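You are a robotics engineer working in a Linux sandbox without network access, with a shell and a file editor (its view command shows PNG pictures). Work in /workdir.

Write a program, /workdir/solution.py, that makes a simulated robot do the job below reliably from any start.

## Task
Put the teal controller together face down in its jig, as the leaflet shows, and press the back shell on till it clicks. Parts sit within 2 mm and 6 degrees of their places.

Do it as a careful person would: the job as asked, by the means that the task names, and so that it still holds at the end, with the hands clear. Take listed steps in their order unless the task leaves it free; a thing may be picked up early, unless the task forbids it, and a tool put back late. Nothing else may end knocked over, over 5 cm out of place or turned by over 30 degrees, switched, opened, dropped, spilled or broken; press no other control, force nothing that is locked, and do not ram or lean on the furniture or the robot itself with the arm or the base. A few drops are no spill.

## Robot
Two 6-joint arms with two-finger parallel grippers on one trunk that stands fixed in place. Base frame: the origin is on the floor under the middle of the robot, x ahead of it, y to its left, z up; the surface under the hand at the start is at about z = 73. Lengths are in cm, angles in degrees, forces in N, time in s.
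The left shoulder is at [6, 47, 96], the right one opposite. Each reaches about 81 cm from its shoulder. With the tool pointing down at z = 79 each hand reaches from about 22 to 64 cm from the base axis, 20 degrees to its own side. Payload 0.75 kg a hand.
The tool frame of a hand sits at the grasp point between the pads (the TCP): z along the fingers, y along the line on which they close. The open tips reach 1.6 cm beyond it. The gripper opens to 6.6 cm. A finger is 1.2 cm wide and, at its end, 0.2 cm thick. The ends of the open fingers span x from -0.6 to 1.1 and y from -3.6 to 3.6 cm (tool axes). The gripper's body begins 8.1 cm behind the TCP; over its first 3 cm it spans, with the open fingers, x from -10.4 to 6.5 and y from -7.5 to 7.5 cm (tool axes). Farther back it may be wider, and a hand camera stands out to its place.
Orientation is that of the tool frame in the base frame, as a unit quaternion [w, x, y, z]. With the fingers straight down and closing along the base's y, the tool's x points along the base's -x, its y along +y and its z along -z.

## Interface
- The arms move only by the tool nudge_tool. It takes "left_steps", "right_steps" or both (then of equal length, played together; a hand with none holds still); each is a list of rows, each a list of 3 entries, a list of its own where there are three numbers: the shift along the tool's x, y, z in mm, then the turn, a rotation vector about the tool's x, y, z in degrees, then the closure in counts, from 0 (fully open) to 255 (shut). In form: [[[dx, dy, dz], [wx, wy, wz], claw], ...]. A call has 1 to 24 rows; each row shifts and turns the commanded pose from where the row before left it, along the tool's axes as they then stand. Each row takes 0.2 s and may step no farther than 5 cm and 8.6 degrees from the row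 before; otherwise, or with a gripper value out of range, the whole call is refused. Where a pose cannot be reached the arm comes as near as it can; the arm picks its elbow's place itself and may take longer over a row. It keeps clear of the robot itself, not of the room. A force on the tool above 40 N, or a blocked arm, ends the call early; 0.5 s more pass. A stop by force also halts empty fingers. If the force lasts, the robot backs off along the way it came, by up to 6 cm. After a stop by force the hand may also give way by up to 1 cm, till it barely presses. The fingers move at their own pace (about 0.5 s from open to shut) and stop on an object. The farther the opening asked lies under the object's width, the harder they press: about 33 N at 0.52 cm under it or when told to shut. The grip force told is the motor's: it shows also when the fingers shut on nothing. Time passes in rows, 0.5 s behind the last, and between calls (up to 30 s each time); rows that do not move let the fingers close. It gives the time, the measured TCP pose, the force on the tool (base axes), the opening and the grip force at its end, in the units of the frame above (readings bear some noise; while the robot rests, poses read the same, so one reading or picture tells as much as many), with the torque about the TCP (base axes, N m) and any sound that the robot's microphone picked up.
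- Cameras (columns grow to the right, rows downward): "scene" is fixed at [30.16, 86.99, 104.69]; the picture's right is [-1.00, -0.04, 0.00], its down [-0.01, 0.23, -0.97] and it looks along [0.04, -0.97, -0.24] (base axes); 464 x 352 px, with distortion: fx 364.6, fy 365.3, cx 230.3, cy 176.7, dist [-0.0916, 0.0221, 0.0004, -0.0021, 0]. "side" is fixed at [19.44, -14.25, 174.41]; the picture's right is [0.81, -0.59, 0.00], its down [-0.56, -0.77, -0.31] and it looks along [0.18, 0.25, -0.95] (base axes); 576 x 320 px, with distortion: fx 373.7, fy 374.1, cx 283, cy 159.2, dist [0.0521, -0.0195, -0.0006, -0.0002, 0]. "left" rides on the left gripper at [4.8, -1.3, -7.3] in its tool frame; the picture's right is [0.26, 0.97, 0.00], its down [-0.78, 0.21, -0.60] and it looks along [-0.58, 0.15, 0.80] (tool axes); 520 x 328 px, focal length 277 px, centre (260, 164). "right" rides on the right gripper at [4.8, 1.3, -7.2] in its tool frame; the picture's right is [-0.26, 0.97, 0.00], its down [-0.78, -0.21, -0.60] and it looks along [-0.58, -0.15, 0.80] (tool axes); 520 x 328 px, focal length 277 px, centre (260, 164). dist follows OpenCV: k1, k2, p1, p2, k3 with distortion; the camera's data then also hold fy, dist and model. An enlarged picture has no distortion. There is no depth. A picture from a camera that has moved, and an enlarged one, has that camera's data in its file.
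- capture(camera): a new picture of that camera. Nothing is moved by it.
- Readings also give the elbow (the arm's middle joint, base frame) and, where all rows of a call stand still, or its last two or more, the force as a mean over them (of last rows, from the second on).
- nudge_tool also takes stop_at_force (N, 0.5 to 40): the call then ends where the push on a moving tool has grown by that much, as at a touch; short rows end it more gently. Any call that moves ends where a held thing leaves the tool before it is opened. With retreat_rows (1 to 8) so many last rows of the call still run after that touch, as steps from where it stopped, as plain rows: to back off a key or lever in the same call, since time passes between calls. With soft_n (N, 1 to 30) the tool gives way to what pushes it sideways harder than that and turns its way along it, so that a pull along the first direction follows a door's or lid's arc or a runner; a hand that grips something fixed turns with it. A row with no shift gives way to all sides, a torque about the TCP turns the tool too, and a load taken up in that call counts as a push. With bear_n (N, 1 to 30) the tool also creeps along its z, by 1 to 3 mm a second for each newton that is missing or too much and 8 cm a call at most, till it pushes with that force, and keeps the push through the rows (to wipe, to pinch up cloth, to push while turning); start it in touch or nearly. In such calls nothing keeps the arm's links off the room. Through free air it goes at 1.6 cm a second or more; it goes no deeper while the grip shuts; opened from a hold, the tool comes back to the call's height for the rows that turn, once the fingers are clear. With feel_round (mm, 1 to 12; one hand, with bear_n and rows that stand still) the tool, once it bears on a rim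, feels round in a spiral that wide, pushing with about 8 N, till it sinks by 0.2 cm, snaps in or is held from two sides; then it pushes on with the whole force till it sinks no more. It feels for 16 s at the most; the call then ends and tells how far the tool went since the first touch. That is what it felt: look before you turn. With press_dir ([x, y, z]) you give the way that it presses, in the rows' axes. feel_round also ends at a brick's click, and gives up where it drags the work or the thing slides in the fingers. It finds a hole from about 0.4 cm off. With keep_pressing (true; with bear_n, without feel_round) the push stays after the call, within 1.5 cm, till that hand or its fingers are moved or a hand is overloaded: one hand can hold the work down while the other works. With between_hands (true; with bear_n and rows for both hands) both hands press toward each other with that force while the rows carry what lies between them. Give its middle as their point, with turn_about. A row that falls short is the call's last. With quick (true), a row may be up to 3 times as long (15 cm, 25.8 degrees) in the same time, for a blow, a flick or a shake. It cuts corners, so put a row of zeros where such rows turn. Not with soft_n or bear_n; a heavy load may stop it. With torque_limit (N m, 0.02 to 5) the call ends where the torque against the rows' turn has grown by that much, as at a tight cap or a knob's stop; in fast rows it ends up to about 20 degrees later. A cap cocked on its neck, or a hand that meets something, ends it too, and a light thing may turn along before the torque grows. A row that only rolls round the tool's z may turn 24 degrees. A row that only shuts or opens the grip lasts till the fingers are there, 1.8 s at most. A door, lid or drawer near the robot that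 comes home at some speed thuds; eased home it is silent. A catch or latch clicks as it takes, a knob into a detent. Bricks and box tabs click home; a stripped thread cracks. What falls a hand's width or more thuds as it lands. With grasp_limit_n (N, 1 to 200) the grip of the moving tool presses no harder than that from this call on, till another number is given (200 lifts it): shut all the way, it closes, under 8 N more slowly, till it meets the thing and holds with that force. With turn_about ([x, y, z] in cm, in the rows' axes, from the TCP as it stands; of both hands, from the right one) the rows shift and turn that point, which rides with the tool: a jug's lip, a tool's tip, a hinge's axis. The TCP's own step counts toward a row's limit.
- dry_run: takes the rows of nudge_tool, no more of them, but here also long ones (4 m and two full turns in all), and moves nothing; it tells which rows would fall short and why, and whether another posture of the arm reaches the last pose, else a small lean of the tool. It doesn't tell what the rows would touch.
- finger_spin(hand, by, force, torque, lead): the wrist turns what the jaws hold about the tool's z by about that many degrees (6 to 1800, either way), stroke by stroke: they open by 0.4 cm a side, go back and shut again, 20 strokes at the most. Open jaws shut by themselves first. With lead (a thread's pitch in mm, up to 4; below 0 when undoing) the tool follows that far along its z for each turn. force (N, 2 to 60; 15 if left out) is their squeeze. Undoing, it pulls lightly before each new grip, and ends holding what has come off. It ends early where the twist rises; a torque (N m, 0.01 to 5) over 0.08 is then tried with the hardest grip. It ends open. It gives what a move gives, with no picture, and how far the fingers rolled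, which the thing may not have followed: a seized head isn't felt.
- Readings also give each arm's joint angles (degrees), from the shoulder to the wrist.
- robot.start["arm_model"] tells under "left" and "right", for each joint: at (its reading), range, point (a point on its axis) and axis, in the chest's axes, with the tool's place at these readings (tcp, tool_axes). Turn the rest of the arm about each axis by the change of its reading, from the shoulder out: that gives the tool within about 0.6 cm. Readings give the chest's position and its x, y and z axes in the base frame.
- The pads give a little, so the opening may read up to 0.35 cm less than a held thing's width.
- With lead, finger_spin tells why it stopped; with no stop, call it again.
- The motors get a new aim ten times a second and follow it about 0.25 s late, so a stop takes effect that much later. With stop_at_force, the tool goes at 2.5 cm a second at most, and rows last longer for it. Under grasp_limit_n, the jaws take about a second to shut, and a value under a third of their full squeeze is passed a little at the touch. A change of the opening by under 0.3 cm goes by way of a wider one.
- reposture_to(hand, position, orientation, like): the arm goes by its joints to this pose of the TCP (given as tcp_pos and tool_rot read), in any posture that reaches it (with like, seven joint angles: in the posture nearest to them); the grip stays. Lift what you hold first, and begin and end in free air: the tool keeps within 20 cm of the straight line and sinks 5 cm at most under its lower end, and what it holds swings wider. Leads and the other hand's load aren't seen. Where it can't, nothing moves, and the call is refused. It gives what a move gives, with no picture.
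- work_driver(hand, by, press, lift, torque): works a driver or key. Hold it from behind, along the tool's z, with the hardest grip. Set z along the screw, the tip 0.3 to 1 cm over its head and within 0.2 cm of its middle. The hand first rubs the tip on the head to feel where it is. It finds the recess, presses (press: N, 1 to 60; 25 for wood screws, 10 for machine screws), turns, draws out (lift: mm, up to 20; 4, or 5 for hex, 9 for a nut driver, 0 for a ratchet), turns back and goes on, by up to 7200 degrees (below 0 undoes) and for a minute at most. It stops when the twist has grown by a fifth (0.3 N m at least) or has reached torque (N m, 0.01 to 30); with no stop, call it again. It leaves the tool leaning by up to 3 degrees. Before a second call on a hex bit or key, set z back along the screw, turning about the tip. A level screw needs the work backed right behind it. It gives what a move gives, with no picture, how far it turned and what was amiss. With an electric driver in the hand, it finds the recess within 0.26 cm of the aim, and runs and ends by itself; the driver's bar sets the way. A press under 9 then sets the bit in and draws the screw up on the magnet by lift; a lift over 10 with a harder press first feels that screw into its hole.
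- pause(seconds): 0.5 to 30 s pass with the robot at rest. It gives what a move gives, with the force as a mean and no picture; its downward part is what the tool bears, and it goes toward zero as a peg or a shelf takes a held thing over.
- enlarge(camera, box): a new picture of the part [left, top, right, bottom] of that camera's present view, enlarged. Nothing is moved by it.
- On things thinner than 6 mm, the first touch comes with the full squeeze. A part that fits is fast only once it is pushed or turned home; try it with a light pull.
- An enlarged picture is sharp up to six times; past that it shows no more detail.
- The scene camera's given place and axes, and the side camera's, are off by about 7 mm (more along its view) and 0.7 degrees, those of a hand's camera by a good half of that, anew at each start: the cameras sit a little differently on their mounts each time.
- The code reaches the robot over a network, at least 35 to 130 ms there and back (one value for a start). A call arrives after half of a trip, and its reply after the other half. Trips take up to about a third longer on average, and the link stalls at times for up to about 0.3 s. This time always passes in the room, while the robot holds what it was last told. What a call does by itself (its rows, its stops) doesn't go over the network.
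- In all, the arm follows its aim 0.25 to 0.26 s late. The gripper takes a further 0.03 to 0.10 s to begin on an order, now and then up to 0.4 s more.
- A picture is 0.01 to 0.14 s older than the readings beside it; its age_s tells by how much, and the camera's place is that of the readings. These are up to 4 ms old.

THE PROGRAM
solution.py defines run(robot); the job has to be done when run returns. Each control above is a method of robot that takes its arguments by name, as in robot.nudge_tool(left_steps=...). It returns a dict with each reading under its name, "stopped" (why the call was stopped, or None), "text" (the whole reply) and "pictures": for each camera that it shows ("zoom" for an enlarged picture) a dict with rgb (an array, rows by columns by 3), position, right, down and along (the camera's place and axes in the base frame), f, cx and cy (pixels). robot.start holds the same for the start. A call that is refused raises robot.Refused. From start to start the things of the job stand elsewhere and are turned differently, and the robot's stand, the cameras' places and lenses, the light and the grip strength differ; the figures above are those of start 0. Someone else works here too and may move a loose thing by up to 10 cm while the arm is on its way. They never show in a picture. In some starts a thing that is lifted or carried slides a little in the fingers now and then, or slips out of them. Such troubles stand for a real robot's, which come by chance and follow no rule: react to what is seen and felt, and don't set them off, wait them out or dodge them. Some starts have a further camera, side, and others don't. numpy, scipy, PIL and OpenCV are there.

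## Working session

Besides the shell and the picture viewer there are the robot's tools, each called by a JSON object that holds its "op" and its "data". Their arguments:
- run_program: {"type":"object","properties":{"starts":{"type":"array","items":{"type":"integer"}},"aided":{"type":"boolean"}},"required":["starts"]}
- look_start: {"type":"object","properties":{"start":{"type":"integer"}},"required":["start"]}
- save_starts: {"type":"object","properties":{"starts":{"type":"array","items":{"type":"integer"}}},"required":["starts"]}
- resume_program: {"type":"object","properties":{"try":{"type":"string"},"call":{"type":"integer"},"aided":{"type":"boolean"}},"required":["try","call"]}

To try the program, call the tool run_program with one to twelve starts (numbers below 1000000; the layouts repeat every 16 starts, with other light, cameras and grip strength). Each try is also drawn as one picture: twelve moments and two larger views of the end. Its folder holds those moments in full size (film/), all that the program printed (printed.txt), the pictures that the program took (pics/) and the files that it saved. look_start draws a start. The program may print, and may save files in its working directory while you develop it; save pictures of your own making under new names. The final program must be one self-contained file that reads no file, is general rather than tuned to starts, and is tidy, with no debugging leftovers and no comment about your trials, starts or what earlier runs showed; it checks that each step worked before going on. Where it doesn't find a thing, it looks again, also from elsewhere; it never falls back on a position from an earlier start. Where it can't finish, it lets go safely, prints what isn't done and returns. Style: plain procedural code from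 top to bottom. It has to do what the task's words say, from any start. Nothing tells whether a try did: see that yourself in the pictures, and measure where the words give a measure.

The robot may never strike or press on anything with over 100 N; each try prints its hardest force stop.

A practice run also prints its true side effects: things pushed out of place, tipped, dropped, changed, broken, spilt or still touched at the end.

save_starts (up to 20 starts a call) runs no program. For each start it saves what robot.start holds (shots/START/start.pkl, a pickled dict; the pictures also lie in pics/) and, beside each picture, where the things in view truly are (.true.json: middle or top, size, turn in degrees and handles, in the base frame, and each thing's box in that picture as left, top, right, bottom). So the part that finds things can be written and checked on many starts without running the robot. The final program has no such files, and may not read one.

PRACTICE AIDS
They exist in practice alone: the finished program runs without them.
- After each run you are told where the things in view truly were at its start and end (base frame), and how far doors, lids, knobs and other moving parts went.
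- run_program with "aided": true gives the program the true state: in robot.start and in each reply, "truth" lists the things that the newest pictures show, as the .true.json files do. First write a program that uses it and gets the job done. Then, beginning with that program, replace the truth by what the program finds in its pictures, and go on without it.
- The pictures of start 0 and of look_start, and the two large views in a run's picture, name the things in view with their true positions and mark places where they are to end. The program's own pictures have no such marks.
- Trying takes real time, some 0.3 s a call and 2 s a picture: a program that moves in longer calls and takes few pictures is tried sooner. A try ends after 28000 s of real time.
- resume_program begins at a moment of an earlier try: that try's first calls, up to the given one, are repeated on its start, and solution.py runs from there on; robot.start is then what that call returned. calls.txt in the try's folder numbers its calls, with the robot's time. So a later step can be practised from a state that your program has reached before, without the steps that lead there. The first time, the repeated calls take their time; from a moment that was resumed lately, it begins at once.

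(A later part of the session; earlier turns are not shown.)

```bash
cd /workdir; cat src/a_motion.py src/b_models.py
```

```text
import itertools

import cv2
import numpy as np

inv, norm = np.linalg.inv, np.linalg.norm
HANDS = ("left", "right")
RAD = np.pi / 180


# ---------------------------------------------------------------- geometry

def turn(v):
    """Rotation matrix of a rotation vector in degrees."""
    return cv2.Rodrigues(np.array(v, float) * RAD)[0]


def turn_of(R):
    """Rotation vector, in degrees, of a rotation matrix."""
    s = np.array([R[2, 1] - R[1, 2], R[0, 2] - R[2, 0], R[1, 0] - R[0, 1]]) / 2
    c = (np.trace(R) - 1) / 2
    if c < -0.99:
        return cv2.Rodrigues(np.ascontiguousarray(R))[0].ravel() / RAD
    return s * np.arctan2(norm(s), c) / (norm(s) + 1e-15) / RAD


def pose(p=(0, 0, 0), v=(0, 0, 0)):
    T = np.eye(4)
    T[:3, :3], T[:3, 3] = turn(v), p
    return T


def flat(x, y, z, yaw=0):
    return pose((x, y, z), (0, 0, yaw))


def twist(T):
    return np.r_[T[:3, 3], turn_of(T[:3, :3])]


def apply(T, P):
    return np.asarray(P, float) @ T[:3, :3].T + T[:3, 3]


def raised(T, dz):
    return pose((0, 0, dz)) @ T


def yaw_of(T):
    return np.arctan2(T[1, 0], T[0, 0]) / RAD


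def tilt_of(T):
    return np.arccos(np.clip(T[2, 2], -1, 1)) / RAD


def wrap(a, period=360):
    return (a + period / 2) % period - period / 2


def skew(v):
    return np.array([[0, -v[2], v[1]], [v[2], 0, -v[0]], [-v[1], v[0], 0]])


def adjoint(T):
    """Carries a small motion (cm, degrees) from the frame T to its parent frame."""
    R = T[:3, :3]
    return np.block([[R, skew(T[:3, 3]) @ R * RAD], [np.zeros((3, 3)), R]])


# ---------------------------------------------------------------- the arms

SHOULDER = {"left": np.array([6, 47, 96.]), "right": np.array([6, -47, 96.])}
SIGN = {"left": np.array([-1, 1, 1, -1, 1, -1.]), "right": np.ones(6)}
LOW = np.array([-120, -80, 27, -120, 12, -170.])
HIGH = np.array([120, 67, 172, 120, 122, 170.])
UPPER_ARM, FOREARM, HAND = np.array([5.955, 0, 30]), 30.0, 19.975
TOOL_AXES = np.array([[0, 0, 1.], [0, 1, 0], [-1, 0, 0]])
FULL_OPEN = 6.6
DRAG = np.array([.09, .82, .22, .1, .1, .06])      # how far a sliding joint trails its command
STIFFNESS = np.array([200, 200, 200, 26, 26, 26])   # N m per radian

ARM = {}        # each arm's calibration, readings, last command and load
PLACE = {}      # pose of each loose thing, as last seen
STATUS = {}     # of each part: "loose", "lost", "laid" (let go at its seat) or "fitted"
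CLICKS = []     # times at which a catch was heard


class Mishap(Exception):
    """A move didn't go as planned: the hand was stopped, or its load slipped out."""


def chain(hand, q):
    """Tool pose at joint angles q, with each joint's axis and a point on it."""
    a = SIGN[hand] * q
    R0 = turn([0, 0, a[0]])
    R1 = R0 @ turn([0, a[1], 0])
    R2 = R1 @ turn([0, a[2] - 90, 0])
    R3 = R2 @ turn([a[3], 0, 0])
    R4 = R3 @ turn([0, a[4], 0])
    R5 = R4 @ turn([a[5], 0, 0])
    elbow = SHOULDER[hand] + R1 @ UPPER_ARM
    wrist = elbow + R2[:, 0] * FOREARM
    T = np.eye(4)
    T[:3, :3], T[:3, 3] = R5 @ TOOL_AXES, wrist + R5[:, 0] * HAND
    axes = np.array([R0[:, 2], R1[:, 1], R2[:, 1], R3[:, 0], R4[:, 1], R5[:, 0]]) * SIGN[hand][:, None]
    return T, axes, np.array([SHOULDER[hand]] * 2 + [elbow] + [wrist] * 3)


def jacobian(hand, q, point):
    """Motion (cm, degrees) of a point of the hand per degree of each joint."""
    _, axes, on = chain(hand, q)
    return np.vstack([np.cross(axes, point - on).T * RAD, axes.T])


def base_error(hand, cal):
    return pose(SHOULDER[hand] + cal[6:9], cal[9:12]) @ pose(-SHOULDER[hand])


def tool_at(hand, q=None):
    """Calibrated tool pose at the readings q (the present ones if left out)."""
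    arm = ARM[hand]
    return base_error(hand, arm["cal"]) @ chain(hand, (arm["q"] if q is None else q) + arm["cal"][:6])[0]


def joints_for(hand, T):
    """Readings at which the tool has the pose(s) T; NaN where they are out of reach."""
    cal = ARM[hand]["cal"]
    T = inv(base_error(hand, cal)) @ T
    w = T[..., :3, 3] - HAND * T[..., :3, 2] - SHOULDER[hand]
    d, upper = norm(w, axis=-1), norm(UPPER_ARM)
    swing, rise = np.arctan2(w[..., 1], w[..., 0]), np.arcsin(w[..., 2] / d)
    with np.errstate(invalid="ignore"):
        up = np.arccos((upper ** 2 + d ** 2 - FOREARM ** 2) / (2 * upper * d))
        dip = np.arccos((FOREARM ** 2 + d ** 2 - upper ** 2) / (2 * FOREARM * d)) - rise
    q2 = np.pi / 2 - rise - up - np.arctan2(UPPER_ARM[0], UPPER_ARM[2])
    cs, ss, cd, sd = np.cos(swing), np.sin(swing), np.cos(dip), np.sin(dip)
    fore = np.stack([np.stack(r, -1) for r in ((cd * cs, cd * ss, -sd), (-ss, cs, 0 * cs), (sd * cs, sd * ss, cd))], -2)
    M = fore @ T[..., :3, :3] @ TOOL_AXES.T
    q = np.stack([swing, q2, np.pi / 2 - q2 + dip, np.arctan2(M[..., 1, 0], -M[..., 2, 0]),
                  np.arccos(np.clip(M[..., 0, 0], -1, 1)), np.arctan2(M[..., 0, 1], M[..., 0, 2])], -1)
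    return SIGN[hand] * q / RAD - cal[:6]


def read_pose(reply, hand):
    w, *v = reply[hand + "_tool_rot"]
    return pose(reply[hand + "_tcp_pos"], np.array(v) / norm(v) * 2 * np.arctan2(norm(v), w) / RAD)


def take_readings(reply):
    """Blends the rounded joint, elbow and tool readings into finer joint angles."""
    for hand in HANDS:
        q = np.delete(np.array(reply[hand + "_joint angles"], float), 2)
        T, _, on = chain(hand, q)
        read = read_pose(reply, hand)
        J, elbow = jacobian(hand, q, T[:3, 3]), jacobian(hand, q, on[2])[:3] * [1, 1, 0, 0, 0, 0]
        A = np.vstack([np.eye(6) / .03, J[:3] / .008, J[3:] / .04, elbow / .03])
        b = np.r_[np.zeros(6), (read[:3, 3] - T[:3, 3]) / .008, turn_of(read[:3, :3] @ T[:3, :3].T) / .04,
                  (reply[hand + "_elbow"] - on[2]) / .03]
        ARM[hand].update(q=q + np.linalg.lstsq(A, b, rcond=None)[0], opening=reply[hand + "_opening"],
                         force=np.array(reply[hand + "_ft_force"]), fresh=True)


def set_up_arms(robot):
    for hand in HANDS:
        ARM[hand] = dict(cal=np.zeros(18), claw=0, sent=read_pose(robot.start, hand),
                         sag=np.array([0, -.55, .2, 0, -.2, 0.]), shifts=[], focal=robot.start["pictures"][hand]["f"],
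                         balance=np.ones(3, np.float32), load=None, troubled=False)
    take_readings(robot.start)
    for arm in ARM.values():
        arm["aim"] = arm["q"].copy()


def send(robot, hand, aims, pace=3.0, claw=None, give=4, **options):
    """Commands a path of joint aims at pace (cm a row); the joints may miss them by give (degrees)."""
    arm = ARM[hand]
    arm["claw"] = arm["claw"] if claw is None else claw
    aims = spaced(hand, np.clip(aims, LOW - 4, HIGH + 4), pace)
    for first in range(0, len(aims), 24):
        rows = []
        for aim in aims[first:first + 24]:
            T = chain(hand, aim)[0]
            step = twist(inv(arm["sent"]) @ T)
            rows.append([(step[:3] * 10).tolist(), step[3:].tolist(), int(arm["claw"])])
            arm["sent"], arm["aim"] = T, aim
        reply = robot.nudge_tool(**{hand + "_steps": rows}, **options)
        take_readings(reply)
        if any(sound in reply["text"].partition("heard:")[2] for sound in ("snap", "click")):
            CLICKS.append(reply["time_s"])
        astray = "out of reach" in reply["text"] or abs(arm["aim"] - arm["q"] - arm["sag"]).max() > give
        if reply["stopped"] or astray:
            arm["aim"] = arm["q"] + arm["sag"] * (not reply["stopped"])
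            arm["sent"] = chain(hand, arm["aim"])[0]
        slipped = arm["load"] and (arm["opening"] < arm["width"] - .7 or "left the tool" in reply["text"])
        if slipped:
            log("SLIPPED", arm["load"], arm["opening"], tool_at(hand)[:3, 3])
            note_release(hand, "lost")
        if reply["stopped"] or astray or slipped:
            arm["troubled"] = True
            raise Mishap


def note_release(hand, status):
    """Notes where the hand's load has left it."""
    arm = ARM[hand]
    PLACE[arm["load"]], STATUS[arm["load"]], arm["load"] = tool_at(hand) @ arm["held"], status, None


def spaced(hand, aims, pace):
    """Fills a path of joint aims up so that no row is longer than pace (cm)."""
    out, last = [], ARM[hand]["aim"]
    for aim in aims:
        span = aim - last
        step = abs(jacobian(hand, last + span / 2, chain(hand, last + span / 2)[0][:3, 3]) @ span)
        count = int(max(norm(step[:3]) / pace, norm(step[3:]) / 7, abs(span).max() / 7)) + 1
        out += [last + span * k / count for k in range(1, count + 1)]
        last = aim
    return out


def learn_sag(hand, way, gain):
    """Corrects how far the joints sag. way: how each last slid, 0 for those that stayed within their friction."""
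    arm = ARM[hand]
    lag = arm["aim"] - arm["q"] - arm["sag"]
    arm["sag"] = arm["sag"] + gain * np.clip(lag - np.where(way, way * DRAG, np.clip(lag, -DRAG, DRAG)), -.8, .8)


def slide(robot, hand, change, pace=3.0, free=True):
    """Moves the joints by change; those with no change are left stuck in their friction.

    free: the hand touches nothing, so the move tells how far the joints sag.
    """
    arm = ARM[hand]
    before = arm["q"].copy()
    taut = before + arm["sag"] + np.sign(change) * DRAG
    send(robot, hand, [taut, taut + change] if abs(change).max() > 1.2 else [taut + change], pace)
    if free:
        learn_sag(hand, np.sign(arm["q"] - before) * (abs(arm["q"] - before) > .1), .35)


def hand_jacobian(hand, point):
    """Motion of a point given in the tool's frame, per degree of each joint."""
    q = ARM[hand]["q"] + ARM[hand]["cal"][:6]
    return jacobian(hand, q, apply(chain(hand, q)[0], point))


def bearing(hand, point, force):
    """How far the joints' aims must lead for a point of the tool to push with this force (N, base axes)."""
    lead = hand_jacobian(hand, point)[:3].T @ force / (100 * RAD ** 2 * STIFFNESS)
    return lead + np.tanh(lead / .1) * DRAG


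def settle(robot, hand, target, within, point, along=None):
    """Brings a point of the tool to where it lies in the pose target. The joints land with some scatter,
    so it tries again and again, and takes a little less care each time.

    within: the tolerances along the fingers' width, along their closing line and in height (cm), and in turn (degrees).
    along: sideways errors are reckoned from the line through the target in this direction.
    """
    W = np.eye(6)
    W[:2, :2] = turn([0, 0, 90 - np.arctan2(target[1, 1], target[0, 1]) / RAD])[:2, :2]
    if along is not None:
        W[:2, 2] = -W[:2, :2] @ along[:2] / along[2]
    W /= np.array(within)[[0, 1, 2, 3, 3, 3], None]
    creeping = along is None
    for attempt in range(20):
        T = tool_at(hand)
        miss = W @ np.r_[apply(target, point) - apply(T, point), turn_of(target[:3, :3] @ T[:3, :3].T)]
        if max(norm(miss[:2]), abs(miss[2]), norm(miss[3:])) < 1 + (attempt / 12) ** 2 and not creeping:
            log("settled", attempt, miss)
            trace(attempt > 10)
            return True
        J, options = W @ hand_jacobian(hand, point), []
        for used in itertools.product((1,), (0, 1), (0, 1), (1,), (1,), (1,)):
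            A = J * used
            change = np.linalg.solve(A.T @ A + np.eye(6) * .02, A.T @ miss)
            options.append((((miss - A @ change) ** 2).sum() + .4 * used[1] + .1 * used[2] + .02 * change @ change, change))
        change = min(options, key=lambda option: option[0])[1]
        creeping = along is None and change[1] != 0
        trace(None, "miss", miss, "q", ARM[hand]["q"], "change", change, "sag", ARM[hand]["sag"])
        slide(robot, hand, change)
    log("unsettled")
    trace(True)
    return False

# ---------------------------------------------------------------- the things
# Each has its own frame: origin under its middle, z up, x toward the direction key's end.

MAT_TOP, TABLE_TOP = 73.6, 73.0
RINGS = {"purple": (-2.75, 0), "orange": (-5.25, 0), "white": (-4, 1.25), "yellow": (-4, -1.25)}
PINS = ((-1.6, .9), (1.6, .9))
CELLS = 50      # cells per cm in a thing's height map
BLOOM = 1.011   # small things show a little larger than they are


def outline(a, b, r, steps=3, x=0, y=0):
    """A rectangle of half sides a and b, with its corners rounded in so many steps."""
    t = np.radians(np.arange(4)[:, None] * 90 + np.linspace(0, 90, steps + 1)).ravel()
    sx, sy = np.repeat([1, -1, -1, 1], steps + 1), np.repeat([1, 1, -1, -1], steps + 1)
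    return np.c_[x + sx * (a - r) + r * np.cos(t), y + sy * (b - r) + r * np.sin(t)]


def box(x, y, a, b):
    return np.array([[x - a, y - b], [x + a, y - b], [x + a, y + b], [x - a, y + b]], float)


def circle(x, y, r, steps=32):
    t = np.arange(steps) * 2 * np.pi / steps
    return np.c_[x + r * np.cos(t), y + r * np.sin(t)]


def cross(x, a, b):
    arm = np.array([[a, -b], [a, b], [b, b]])
    return np.vstack([arm @ turn([0, 0, 90 * k])[:2, :2].T for k in range(4)]) + [x, 0]


def at(points, z):
    return np.c_[points, np.full(len(points), z)]


def rim(points, z):
    return np.stack([at(points, z), at(np.roll(points, -1, 0), z)], 1)


def posts(points, z0, z1):
    return np.stack([at(points, z0), at(points, z1)], 1)


def model(solids, edges, paints, face, period=360, drums=(), painted=.35):
    """solids: (outline, bottom, top), later ones cut into earlier ones; edges: what shows as lines;
    paints: (colour, points that have it, points that don't); face: height of its main face;
    period: the turn that leaves it the same; drums: (radius, bottom, top) of round walls;
    painted: how much its colours count, beside its edges, in finding it."""
    size = np.max([np.r_[abs(o).max(0), z1] for o, _, z1 in solids], 0)
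    low, high = np.full((2, *((size[1::-1] + .1) * 2 * CELLS).astype(int)), -9, np.float32)
    for o, z0, z1 in solids:
        corners = [np.round(((o + size[:2] + .1) * CELLS - .5) * 16).astype(np.int32)]
        cv2.fillPoly(low, corners, z0, shift=4)
        cv2.fillPoly(high, corners, z1, shift=4)
    i, j = np.nonzero(high[::4, ::4] > 0)
    skin = np.vstack([np.c_[np.c_[j, i] * 4 / CELLS - size[:2] - .1, z[4 * i, 4 * j]] for z in (low, (low + high) / 2, high)])
    return dict(size=size, low=cv2.dilate(low, None), high=cv2.erode(high, None), skin=skin, edges=np.vstack(edges),
                paints=paints, face=face, period=period, drums=drums, painted=painted)


def jig_model():
    plate, pads = outline(8.8, 4.6, .64), [box(0, 0, 1.2, 2.4), box(6.46, 0, .35, .8), box(-6.46, 0, .35, .8)]
    solids = [(plate, 0, .5)] + [(pad, 0, 1.0) for pad in pads]
    edges = [rim(plate, .5)] + [rim(pad, 1.0) for pad in pads]
    stands = [flat(s * 7.065, 0, 0, 90 - 90 * s) for s in (1, -1)]
    stands += [flat(x, s * 2.965, 0, 90 * s) for s in (1, -1) for x in (4.1, -4.1)]
    side = np.array([[0, .5], [0, 1.5], [.25, 1.85], [.81, 1.85], [.81, .5]])
    for T in stands:
        solids += [(apply(T, at(box(.4, 0, .4, .69), 0))[:, :2], 0, 1.5), (apply(T, at(box(.53, 0, .28, .69), 0))[:, :2], 0, 1.85)]
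        a, b = (apply(T, np.insert(side, 1, y, 1)) for y in (.69, -.69))
        edges += [np.stack([a[:-1], a[1:]], 1), np.stack([b[:-1], b[1:]], 1), np.stack([a[1:4], b[1:4]], 1)]
    paints = [("white", np.array([apply(T, [.45, 0, 1.7]) for T in stands]),
               np.array([apply(T, [.45, y, .5]) for T in stands for y in (1.8, -1.8)])),
              ("dark", at(box(0, 0, .6, 1.5), 1), at(box(0, 0, 2.2, 1.5), .5))]
    return model(solids, edges, paints, .8, 180)


def front_model():
    outer, inner = outline(6.99, 2.9, 2.18), outline(6.8, 2.71, 1.99)
    block, hole = outline(1.5, 1.5, .34, x=4), cross(4, 1.29, .478)
    solids = [(outer, 0, 1.09), (inner, 0, .2), (block, 0, .7), (hole, -9, -9)]
    edges = [rim(outer, 1.09), rim(inner, 1.09), rim(block, .7), rim(hole, .7)]
    paints = [("teal", at(np.r_[box(0, -.5, .7, 1), box(4, 0, 1, 1), box(0, 0, 6, 1.5)], .4), at(outline(7.7, 3.6, 2.5), .5))]
    for colour, (x, y) in RINGS.items():
        solids += [(circle(x, y, .785), 0, .7), (circle(x, y, .582), -9, -9)]
        edges += [rim(circle(x, y, .785), .7), rim(circle(x, y, .582), .7)]
    for x, y in PINS:
        solids += [(circle(x, y, .45), 0, .8), (circle(x, y, .2), 0, 1.8)]
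        edges += [rim(circle(x, y, .45, 12), .8)]
    for s in (1, -1):
        for x in (3.5, -3.5):
            solids += [(box(x, s * 2.58, 1, .09), 0, 1.37)]
            edges += [rim(box(x, s * 2.486, 1, 0), 1.37)[:1]]
        solids += [(box(s * 6.68, 0, .09, .6), 0, 1.37)]
        edges += [rim(box(s * 6.585, 0, 0, .6), 1.37)[1:2]]
    rings = np.vstack([circle(x, y, .68, 8) for x, y in RINGS.values()])
    return model(solids, edges, paints + [("teal", at(-rings, .7), at(rings, .7))], .9)


def sheet_model():
    shape = outline(6, 2.2, 1.75)
    dots = np.array([[x + d * dx, d * dy] for x, d in ((-4, 1.25), (4, .9)) for dx, dy in ((1, 0), (-1, 0), (0, 1), (0, -1))])
    edges = [rim(shape, .15)] + [rim(circle(x, y, .295, 16), .15) for x, y in PINS]
    edges += [rim(circle(x, y, .218, 16), .4) for x, y in dots]
    paints = [("white", at(np.r_[box(0, -.5, .6, .8), box(0, 0, 2.5, 1.5)], .15), at(outline(6.8, 3, 2), 0))]
    return model([(shape, 0, .15)] + [(circle(x, y, .4), 0, .39) for x, y in dots], edges, paints, .2)


def board_model():
    shape = outline(6.3, 2.4, 1.86)
    solids, edges = [(shape, 0, .16)], [rim(shape, .16)]
    edges += [rim(circle(x, y, r, 16), .16) for x, y in PINS for r in (.3, .433)]
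    edges += [rim(box(*chip), .24) for chip in ((0, -.8, .46, .46), (0, 1.2, .305, .205), (1.5, -1.3, .26, .21), (4.2, 1.7, .354, .155))]
    for x, a, b, gap, end in ((-4, 2.05, 1.545, .99, 1.71), (4.2, 1.54, .944, .79, 1.31)):
        for s in (1, -1):
            solids += [(box(x + s * (a - .09), 0, .09, .61), 0, .55)]
            edges += [rim(box(x + s * a, 0, 0, .61), .56)[1:2]]
            for t in (1, -1):
                solids += [(box(x + s * (gap + end) / 2, t * (b - .09), (end - gap) / 2, .09), 0, .55)]
                edges += [rim(box(x + s * (gap + end) / 2, t * b, (end - gap) / 2, 0), .56)[:1]]
    paints = [("green", at(np.r_[box(0, 0, 4, .3), box(0, 0, .9, 1.9), box(0, 0, 2.5, 1.9)], .16), at(outline(7, 3.1, 2), 0))]
    return model(solids, edges, paints, .2)


def back_model():
    wall, lid = outline(7, 2.9, 2.2), outline(7, 2.9, 2.03, 8)
    paints = [("teal", at(np.r_[box(0, 0, 1, 1.5), box(0, 0, 3.5, 2), box(0, 0, 6, 1)], 1.7), at(outline(8, 3.9, 2.5), .9))]
    return model([(lid, 0, 1.55)], [rim(wall, 0), rim(lid, 1.55)], paints, 1.5, 180)


def battery_model():
    shape, band = outline(1.8, 1.3, .12), np.array([[1.12, -1.3], [1.12, 1.3]])
    edges = [rim(shape, .8), rim(shape, 0), rim(band, .8)[:1], posts(band, 0, .8)]
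    paints = [("amber", at(np.r_[box(1.46, 0, 0, .3), box(1.46, 0, 0, .9)], .8), at(np.r_[box(-.3, 0, .8, .8), box(0, 0, .3, .3)], .8))]
    return model([(shape, 0, .8)], edges, paints, .8)


def motor_model():
    blocks = box(-.4, 0, .9, .7), box(.95, 0, .35, .7)
    edges = [e for b in blocks for e in (rim(b, 1), rim(b, 0), posts(b, 0, 1))]
    paints = [("amber", at(box(.95, 0, .08, .35), .9), at(box(-.4, 0, .4, .35), .9))]
    return model([(b, 0, 1) for b in blocks], edges, paints, 1.0)


def key_model():
    disc, stem = circle(0, 0, 1.45, 48), cross(0, 1.2, .4)
    edges = [BLOOM * e for e in (rim(disc, 1.2), rim(disc, 1.05), rim(stem, 0), posts(stem, 0, 1.05))]
    paints = [("dark", at(np.r_[circle(0, 0, .5, 4), circle(0, 0, 1, 8)], 1.1), at(circle(0, 0, 2.2, 12), .8))]
    return model([(disc, 1.05, 1.2), (stem, 0, 1.2)], edges, paints, 1.2, 90, painted=.25)


def button_model(colour):
    flange, stem = circle(0, 0, .7), circle(0, 0, .55)
    paints = [(colour, np.r_[at(circle(0, 0, .3, 6), 1), at(circle(0, 0, .15, 3), .6)], at(circle(0, 0, 1.35, 10), .7))]
    edges = [BLOOM * e for e in (rim(flange, 1.2), rim(flange, 1.05), rim(stem, 0))]
    return model([(flange, 1.05, 1.2), (stem, 0, 1.2)], edges, paints, 1.1, 0, [(BLOOM * .55, 0, 1.05)],
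                 .35 if colour == "white" else .55)


MODEL = {"jig": jig_model(), "front": front_model(), "board": board_model(), "sheet": sheet_model(),
         "back": back_model(), "battery": battery_model(), "motor": motor_model(),
         **{colour: button_model(colour) for colour in RINGS}, "key": key_model()}
MAT = dict(size=np.array([36, 16, 0]), edges=rim(box(0, 0, 36, 16), 0), drums=(), painted=.35,
           paints=[("wood", at(np.r_[box(0, 0, 37.2, 12), box(0, 0, 37.2, 4), box(0, 0, 33, 17.2), box(0, 0, 25, 17.2)], 0),
                    at(np.r_[box(0, 0, 34.8, 12), box(0, 0, 34.8, 4), box(0, 0, 33, 14.8), box(0, 0, 25, 14.8)], 0))])


def joined(m, part, T):
    """The model m with a part fixed on it at the level pose T."""
    warp = np.c_[T[:2, :2], (T[:2, 3] + m["size"][:2] + .1 - T[:2, :2] @ (part["size"][:2] + .1)) * CELLS]
    over = cv2.warpAffine(part["high"], warp, m["high"].shape[::-1], flags=cv2.INTER_NEAREST, borderValue=-9) + np.float32(T[2, 3])
    j, i = np.moveaxis(((m["edges"][..., :2] + m["size"][:2] + .1) * CELLS).astype(int), -1, 0)
    shown = (over[i, j] < m["edges"][..., 2] + .05).any(1)
    high = np.maximum(m["high"], over)
    paints = [m["paints"][0]] + [(colour, apply(T, inside), apply(T, outside)) for colour, inside, outside in part["paints"][:1]]
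    return dict(m, size=np.r_[m["size"][:2], high.max()], high=high, low=np.zeros_like(high), period=360, face=1.5,
                skin=np.r_[m["skin"], apply(T, part["skin"])], edges=np.r_[m["edges"][shown], apply(T, part["edges"])],
                paints=paints if part["size"][0] > 3 else m["paints"])


def finger_section(z, opening, side):
    """The four corners of a finger's cross-section at z along the tool."""
    back, y = 1.6 - z, opening * .495 - .01
    xs, ys = (-.145 - .346 * back, .843 + .202 * back), (y + .096 * back, y + .18 + .437 * back)
    return np.array([[xs[i], side * ys[j], z] for i, j in ((0, 0), (1, 0), (1, 1), (0, 1))])


def fingers_model(opening):
    """The outline of the two fingers, in the tool's frame."""
    edges = []
    for side in (1, -1):
        tip, root = finger_section(1.6, opening, side), finger_section(-2, opening, side)
        edges += [[tip[0], tip[1]], [tip[0], root[0]], [tip[2], root[2]]]
    return dict(edges=np.array(edges), drums=())
```

```bash
cd /workdir; cat src/c_vision.py
```

```text
# ---------------------------------------------------------------- seeing

WIDTH, HEIGHT = 520, 328
# colour: (its hue, the spread of that, the saturation at which it begins to count)
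HUES = {"teal": (172, 20, .14), "green": (130, 28, .14), "orange": (21, 11, .14), "yellow": (44, 11, .14),
        "amber": (40, 14, .14), "purple": (285, 30, .06), "wood": (33, 18, .14)}
COLOURS = list(HUES) + ["white", "dark"]


def nominal_mount(hand):
    s = -1 if hand == "left" else 1
    right, along = np.array([-.256 * s, .96668, 0]), np.array([-.5768, -.15275 * s, .80248])
    M = pose((4.835, 1.279 * s, -7.259))
    M[:3, :3] = np.c_[right, np.cross(along, right), along]
    return M


def mount(hand):
    return nominal_mount(hand) @ pose(ARM[hand]["cal"][12:15], ARM[hand]["cal"][15:])


def camera(view):
    return tool_at(view["hand"], view["q"]) @ mount(view["hand"])


def pixels(view, C):
    """Picture positions of points in the camera's frame."""
    return view["centre"] + view["f"] * C[..., :2] / np.maximum(C[..., 2:], .5)


def wide_view(hand):
    return dict(hand=hand, f=ARM[hand]["focal"], centre=np.array([WIDTH, HEIGHT]) / 2, q=ARM[hand]["q"])


def unhidden(view):
    """Mask of the picture's parts that the fingers leave free."""
    mask = np.ones((HEIGHT, WIDTH), np.uint8)
    to_camera = inv(mount(view["hand"]))
    for side in (1, -1):
        finger = np.vstack([finger_section(z, view["opening"], side) for z in (1.6, -5.5)])
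        y = view["opening"] / 2
        root = [[x, side * (y + dy), z] for x, z in ((2.25, -3.6), (3.1, -5.9), (-2, -5.9)) for dy in (.5, 4)]
        for solid in (finger, root):
            hull = cv2.convexHull(np.clip(pixels(view, apply(to_camera, solid)), -2e4, 2e4).astype(np.int32))
            cv2.fillConvexPoly(mask, hull, 0)
    margin = int(3 + view["f"] * .004)
    return cv2.erode(mask, np.ones((2 * margin + 1,) * 2), borderValue=0)


def snap(robot, hand, points=None, margin=12):
    """A picture of the hand's camera, enlarged around the given points of the room if there are any."""
    arm = ARM[hand]
    zoom = 1
    if points is not None:
        wide = wide_view(hand)
        u = np.clip(pixels(wide, apply(inv(camera(wide)), points)), 0, (WIDTH, HEIGHT))
        zoom = np.clip(min((WIDTH, HEIGHT) / (np.ptp(u, axis=0) + 2 * margin)), 1, 6)
        half = np.array([WIDTH, HEIGHT]) / zoom / 2
        middle = np.clip((u.min(0) + u.max(0)) / 2, half, (WIDTH, HEIGHT) - half)
    if zoom > 1.1:
        picture = robot.enlarge(camera=hand, box=[round(v) for v in np.r_[middle - half, middle + half]])["pictures"]["zoom"]
    else:
        picture = robot.capture(camera=hand)["pictures"][hand]
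    # The picture's own place is a fresher reading of the joints, but lies a steady bit off the tool's.
    T = pose(picture["position"])
    T[:3, :3] = np.c_[picture["right"], picture["down"], picture["along"]]
    T = T @ inv(nominal_mount(hand))
    if arm["fresh"]:
        arm["shifts"].append(T[:3, 3] - chain(hand, arm["q"])[0][:3, 3])
    T[:3, 3] -= np.median(arm["shifts"], 0)
    arm["q"], arm["fresh"] = joints_for(hand, base_error(hand, arm["cal"]) @ T) + arm["cal"][:6], False
    view = dict(hand=hand, q=arm["q"].copy(), opening=arm["opening"], f=picture["f"],
                centre=np.array([picture["cx"], picture["cy"]]), image=np.array(picture["rgb"], np.float32))
    view["free"] = unhidden(view)
    return view


def hide_load(view):
    """Takes what the hand holds out of the view's free part."""
    arm = ARM[view["hand"]]
    u = pixels(view, apply(inv(mount(view["hand"])) @ arm["held"], MODEL[arm["load"]]["skin"]))
    hull = cv2.convexHull(np.clip(u, -2e4, 2e4).astype(np.int32))
    cv2.fillConvexPoly(view["free"], hull, 0)
    cv2.polylines(view["free"], [hull], True, 0, int(4 + view["f"] * .025))


def blocked(m, P, eye):
    """Which of the points P the thing m hides from the eye, both in its own frame."""
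    ray = (eye - P) / norm(eye - P, axis=1)[:, None] + 1e-9
    ends = np.stack([(m["size"] * [-1, -1, 0] - P) / ray, (m["size"] - P) / ray])
    near, far = np.maximum(ends.min(0).max(1), .05), ends.max(0).min(1)
    hit = np.flatnonzero(far > near)
    t = near[hit, None] + np.minimum(far - near, 5)[hit, None] * np.linspace(0, 1, 50)
    Q = P[hit, None] + ray[hit, None] * t[..., None]
    j, i = np.moveaxis(((Q[..., :2] + m["size"][:2] + .1) * CELLS).astype(int), -1, 0)
    out = np.zeros(len(P), bool)
    out[hit] = ((Q[..., 2] < m["high"][i, j] - .01) & (Q[..., 2] > m["low"][i, j] + .01)).any(1)
    return out


def edge_points(m, eye, step):
    """Points on the edges that show from the eye, and the edges' directions, in the thing's frame."""
    edges = m["edges"]
    for r, z0, z1 in m["drums"]:
        a = np.arctan2(eye[1], eye[0]) + np.array([1, -1]) * np.arccos(min(1, r / (norm(eye[:2]) + 1e-9)))
        edges = np.r_[edges, posts(r * np.c_[np.cos(a), np.sin(a)], z0, z1)]
    span = edges[:, 1] - edges[:, 0]
    length = norm(span, axis=1)
    way = span / (length[:, None] + 1e-9)
    along = np.arange(step / 2, length.sum(), step)
    k = np.searchsorted(length.cumsum(), along)
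    P, way = edges[k, 1] - way[k] * (length.cumsum()[k] - along)[:, None], way[k]
    ray = (eye - P) / norm(eye - P, axis=1)[:, None]
    shows = abs((ray * way).sum(1)) < .97
    if "high" in m:
        shows &= ~blocked(m, P, eye)
    return P[shows], way[shows]


def in_sight(view, C, covers):
    """Which points of the camera's frame are in the picture and hidden neither by fingers nor by covers."""
    u = np.clip(pixels(view, C), 0, (WIDTH - 1, HEIGHT - 1)).astype(int)
    good = (view["free"][u[:, 1], u[:, 0]] > 0) & (C[:, 2] > 1)
    for name, T in covers:
        good &= ~blocked(MODEL[name], apply(inv(T), C), inv(T)[:3, 3])
    return good


def edges_across(image, u, normal, reach):
    """Offsets and strengths (0 to 1) of the sharp edges met along each normal."""
    steps = np.arange(-reach - 4, reach + 5)
    line = 0
    for aside in (-1.5, 0, 1.5):
        q = (u[:, None] + normal[:, None] * steps[:, None] + aside * normal[:, None, ::-1] * [1, -1] - .5).astype(np.float32)
        line = line + cv2.remap(image, q[..., 0], q[..., 1], cv2.INTER_LINEAR, borderMode=cv2.BORDER_REPLICATE) / 3
    slope, drift = (line[:, 5:-3] - line[:, 3:-5]) / 2, (line[:, 8:] - line[:, :-8]) / 8
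    size = norm(slope, axis=2)
    sharp = (norm(slope - drift, axis=2) / ((line[:, 5:-3] + line[:, 3:-5]).mean(2) / 2 + 20))[:, 1:-1]
    before, here, after = size[:, :-2], size[:, 1:-1], size[:, 2:]
    peak = (here >= before) & (here > after)
    fine = .5 * (before - after) / np.minimum(before - 2 * here + after, -1e-6)
    return steps[5:-5] + peak * fine, peak * sharp ** 2 / (sharp ** 2 + .05 ** 2)


def fit(view, m, T0, slack, doubt, covers=()):
    """Lays the model's edges on the picture's, beginning at the pose T0 in the camera's frame.

    slack: how far T0 may be off (cm, degrees, own axes); doubt: the same in the picture (cm).
    Returns the pose, the share of its edges that were seen, the share in sight and the fit's information.
    """
    T, scale = T0, view["f"] / norm(T0[:3, 3])
    prior = 1 / np.array(slack, float) ** 2
    widths = np.geomspace(max(1.5, min(doubt * scale, 14)), 1, 5)
    for n, width in enumerate(np.r_[np.repeat(widths, 2), 1]):
        if n % 4 == 0:
            P, way = edge_points(m, inv(T)[:3, 3], max(3.5 / scale, norm(np.diff(m["edges"], axis=1), axis=2).sum() / 700))
            good = in_sight(view, apply(T, P), covers)
            if good.sum() < 12:
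                return T0, 0, 0, np.zeros((6, 6))
            P, way = P[good], way[good]
        C = apply(T, P)
        u = pixels(view, C)
        normal = (pixels(view, apply(T, P + way * .01)) - u)[:, ::-1] * [1, -1]
        normal /= norm(normal, axis=1)[:, None] + 1e-9
        offsets, strengths = edges_across(view["image"], u, normal, int(3 * width) + 3)
        pull = strengths * np.exp(-.5 * (offsets / width) ** 2)
        total = pull.sum(1)
        weight = total / (total + .15)
        row = (np.c_[normal, -(normal * C[:, :2]).sum(1) / C[:, 2]] * view["f"] / C[:, 2:]) @ T[:3, :3]
        J = np.c_[row, np.cross(P, row) * RAD]
        JW = J.T * weight / (width ** 2 * max(1, len(P) / 150))
        gradient = JW @ ((pull * offsets).sum(1) / (total + 1e-9)) - prior * twist(inv(T0) @ T)
        step = np.linalg.solve(JW @ J + np.diag(prior), gradient)
        T = T @ pose(step[:3], step[3:])
    return T, weight.mean(), good.mean(), JW @ J


def colour_maps(image):
    """How much each pixel has of each of COLOURS."""
    hue, saturation, _ = cv2.split(cv2.cvtColor(np.maximum(image, 0) + 4, cv2.COLOR_RGB2HSV))
    maps = [np.clip((saturation - pale) / (pale + .1), 0, 1) * np.exp(-(wrap(hue - middle) / width) ** 2)
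            for middle, width, pale in HUES.values()]
    return maps + [np.log(image.min(2) + 12) / .6, -np.log(image.max(2) + 12) / .6]


def paint_score(m, mean_of):
    """How well the colours suit the model; mean_of(colour, points) averages a colour map."""
    return sum(np.clip(mean_of(colour, inside) - mean_of(colour, outside), -.5, .8) / .8
               for colour, inside, outside in m["paints"]) / len(m["paints"])


def paint_match(view, m, T, covers=()):
    def mean_of(colour, P):
        C = apply(T, P)
        good = in_sight(view, C, covers)
        u = np.clip(pixels(view, C[good] if good.any() else C), 0, (WIDTH - 1, HEIGHT - 1)).astype(int)
        return view["colours"][COLOURS.index(colour)][u[:, 1], u[:, 0]].mean()

    if "colours" not in view:
        view["colours"] = colour_maps(cv2.GaussianBlur(view["image"], (0, 0), 1) * ARM[view["hand"]]["balance"])
    return paint_score(m, mean_of)


def top_view(views, middle, span, cell):
    """Edge maps (eight directions) and colour maps of the views as seen from above.

    They lie on the level plane through middle and reach span (x, y) from it.
    """
    half = np.ceil(np.array(span) / cell).astype(int)
    corner, level, fine = middle[:2] - (half + .5) * cell, middle[2], 3
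    total = np.zeros((8 + len(COLOURS), *(2 * half[::-1] + 1)), np.float32)
    weights = np.zeros_like(total[0])

    def project(view, first, last, fine):
        X, Y = np.meshgrid(*[corner[k] + (np.arange(first[k] * fine, last[k] * fine) + .5) * cell / fine for k in (0, 1)])
        C = apply(inv(camera(view)), np.dstack([X, Y, X * 0 + level]))
        u = (pixels(view, C) - .5).astype(np.float32)
        steep = (camera(view)[2, 3] - level) / norm(C, axis=2)
        return u, (cv2.remap(view["free"], u, None, cv2.INTER_NEAREST) * (C[..., 2] > 1) * (steep > .3)).astype(np.float32), steep

    for view in views:
        _, free, steep = project(view, (0, 0), 2 * half + 1, 1)
        weight = (free * steep ** 10).astype(np.float32)
        j, i, w, h = cv2.boundingRect((weight > weight.max() * (.03 if len(views) > 1 else 0)).astype(np.uint8))
        if w == 0:
            continue
        blur = .4 * view["f"] * cell / fine * steep[free > 0].max() / (camera(view)[2, 3] - level)
        u, free, _ = project(view, (j, i), (j + w, i + h), fine)
        top = cv2.remap(cv2.GaussianBlur(view["image"], (0, 0), max(blur, .5)) * ARM[view["hand"]]["balance"],
                        u, None, cv2.INTER_LINEAR, borderMode=cv2.BORDER_REPLICATE)
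        sharp = cv2.GaussianBlur(top, (0, 0), .7) - .8 * cv2.GaussianBlur(top, (0, 0), 3)
        gx, gy = (cv2.Sobel(sharp, -1, *d) / (8 * (top.mean(2, keepdims=True) + 20)) for d in ((1, 0), (0, 1)))
        xx, yy, xy = (gx * gx).sum(2), (gy * gy).sum(2), (gx * gy).sum(2)
        maps = []
        for a in np.arange(8, dtype=np.float32) * np.pi / 4:
            energy = np.maximum((xx - yy) * np.cos(a) + 2 * xy * np.sin(a) - .4 * (xx + yy), 0)
            maps.append(2 * cv2.dilate(energy / (energy + .025 ** 2) * free, None))
        part = np.s_[..., i:i + h, j:j + w]
        total[part] += [cv2.resize(M, (w, h), interpolation=cv2.INTER_AREA) * weight[part] for M in maps + colour_maps(top)]
        weights[part] += weight[part]
    total /= weights + np.float32(1e-12)
    for k, M in enumerate(total):
        if k < 8:
            M[:] = cv2.GaussianBlur(M, (0, 0), .7) - cv2.GaussianBlur(M, (0, 0), 5)
        elif weights.any():
            M[weights == 0] = np.median(M[weights > 0])
    eye = camera(views[0])[:3, 3] if len(views) == 1 else np.r_[middle[:2], 900]
    return dict(maps=total, corner=corner, level=level, cell=cell, eye=eye)


def scan(top, m, guesses, reach, taken=(), keep=1):
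    """Slides each guessed pose by up to reach (x, y) over a top view. Returns the best (score, pose) pairs.

    taken: (name, pose) of things on whose ground it isn't looked for.
    """
    M, cell, eye = top["maps"], top["cell"], top["eye"]
    steps = np.ceil(np.array(reach) / cell).astype(int)

    def on_plane(Q):
        return (eye + (Q - eye) * (top["level"] - eye[2]) / (Q[:, 2:] - eye[2]))[:, :2]

    def mean_over(channels, Q):
        first = np.clip(((on_plane(Q) - top["corner"]) / cell).astype(int) - steps, 0, M.shape[:0:-1] - 2 * steps - 1)
        return sum(M[k, i:i + 2 * steps[1] + 1, j:j + 2 * steps[0] + 1] for k, (j, i) in zip(channels, first)) / max(len(Q), 1)

    shifts = np.dstack(np.meshgrid(*[np.arange(-s, s + 1) * cell for s in steps]))
    best, which = np.full(shifts.shape[:2], -9.), np.zeros(shifts.shape[:2], int)
    for n, T in enumerate(guesses):
        P, way = edge_points(m, apply(inv(T), eye), max(cell * .7, norm(np.diff(m["edges"], axis=1), axis=2).sum() / 220))
        d = on_plane(apply(T, P + way * .01)) - on_plane(apply(T, P))
        score = mean_over(np.round(np.arctan2(d[:, 0], -d[:, 1]) / np.pi * 8).astype(int) % 8, apply(T, P))
        score = (1 - m["painted"]) * score + m["painted"] * paint_score(m, lambda c, Q: mean_over([8 + COLOURS.index(c)] * len(Q), apply(T, Q)))
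        which[score > best], best = n, np.maximum(score, best)
    for name, T in taken:
        local = apply(inv(T), np.dstack([guesses[0][:2, 3] + shifts, np.full(best.shape, T[2, 3])]))
        best[(abs(local[..., :2]) < MODEL[name]["size"][:2] + .3).all(2)] = -9
    found = []
    for _ in range(keep):
        i, j = np.unravel_index(best.argmax(), best.shape)
        if best[i, j] > 0:
            found.append((best[i, j], pose((*shifts[i, j], 0)) @ guesses[which[i, j]]))
        best[norm(shifts - shifts[i, j], axis=2) < min(m["size"][1], max(reach) / 4 + .2)] = -9
    return found


# ---------------------------------------------------------------- calibration
# Per arm: six joint offsets, the shoulder's offset and the camera's offset on its mount.

CAL_SPREAD = np.array([2.5] * 6 + [.5, .5, 1, .6, .6, .6] + [.3] * 3 + [.6] * 3)
SIGHTINGS = []      # (hand, joint readings, spot or None for the fingers, pose in the camera's frame, information)
SPOTS = []          # [pose, height it rests at, name] of things while they lay still


def note_sighting(view, spot, T, information):
    floor = np.diag(np.array([.02, .02, .03, .12, .12, .08]) ** 2)
    SIGHTINGS.append((view["hand"], view["q"], spot, T, inv(inv(information + np.eye(6) * 1e-6) + floor)))


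def calibrate(rounds=2):
    """Finds the offsets that make all sightings agree, with the things lying level at their heights."""
    first = {hand: 18 * k for k, hand in enumerate(HANDS)}
    for n in range(rounds):
        A, b = np.zeros((36 + 6 * len(SPOTS),) * 2), np.zeros(36 + 6 * len(SPOTS))
        terms = [(first[hand] + np.arange(18), np.eye(18), -ARM[hand]["cal"], np.diag(CAL_SPREAD ** -2.)) for hand in HANDS]
        for k, (T, height, _) in enumerate(SPOTS):
            level = turn_of(T[:3, :3].T @ turn([0, 0, yaw_of(T)]))
            terms.append((36 + 6 * k + np.arange(6), np.eye(6), np.r_[0, 0, height - T[2, 3], level], np.diag([1e-4, 1e-4, 400, 40, 40, 1e-4])))
        for hand, q, spot, T, information in SIGHTINGS:
            cal, J = ARM[hand]["cal"], np.zeros((6, 24))
            J[:, 12:18] = adjoint(inv(T))
            if spot is None:
                miss, spot = twist(inv(mount(hand) @ T)), 0
            else:
                tool = chain(hand, q + cal[:6])[0]
                seen = tool @ mount(hand) @ T
                J[:, :6] = np.kron(np.eye(2), seen[:3, :3].T) @ jacobian(hand, q + cal[:6], seen[:3, 3])
                J[:, 6:12], J[:, 18:] = adjoint(inv(seen) @ pose(SHOULDER[hand])), -np.eye(6)
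                miss = twist(inv(base_error(hand, cal) @ seen) @ SPOTS[spot][0])
            outlier = miss @ information @ miss / (25 * 30 ** max(0, rounds - n - 2))
            columns = np.r_[first[hand] + np.arange(18), 36 + 6 * spot + np.arange(6)][:len(b) - 18]
            terms.append((columns, J[:, :len(columns)], miss, information / (1 + outlier)))
        for columns, J, miss, information in terms:
            A[np.ix_(columns, columns)] += J.T @ information @ J
            b[columns] += J.T @ information @ miss
        step = np.linalg.solve(A, b)
        for hand in HANDS:
            ARM[hand]["cal"] = ARM[hand]["cal"] + step[first[hand]:first[hand] + 18]
        for spot, x in zip(SPOTS, step[36:].reshape(-1, 6)):
            spot[0] = spot[0] @ pose(x[:3], x[3:])
```

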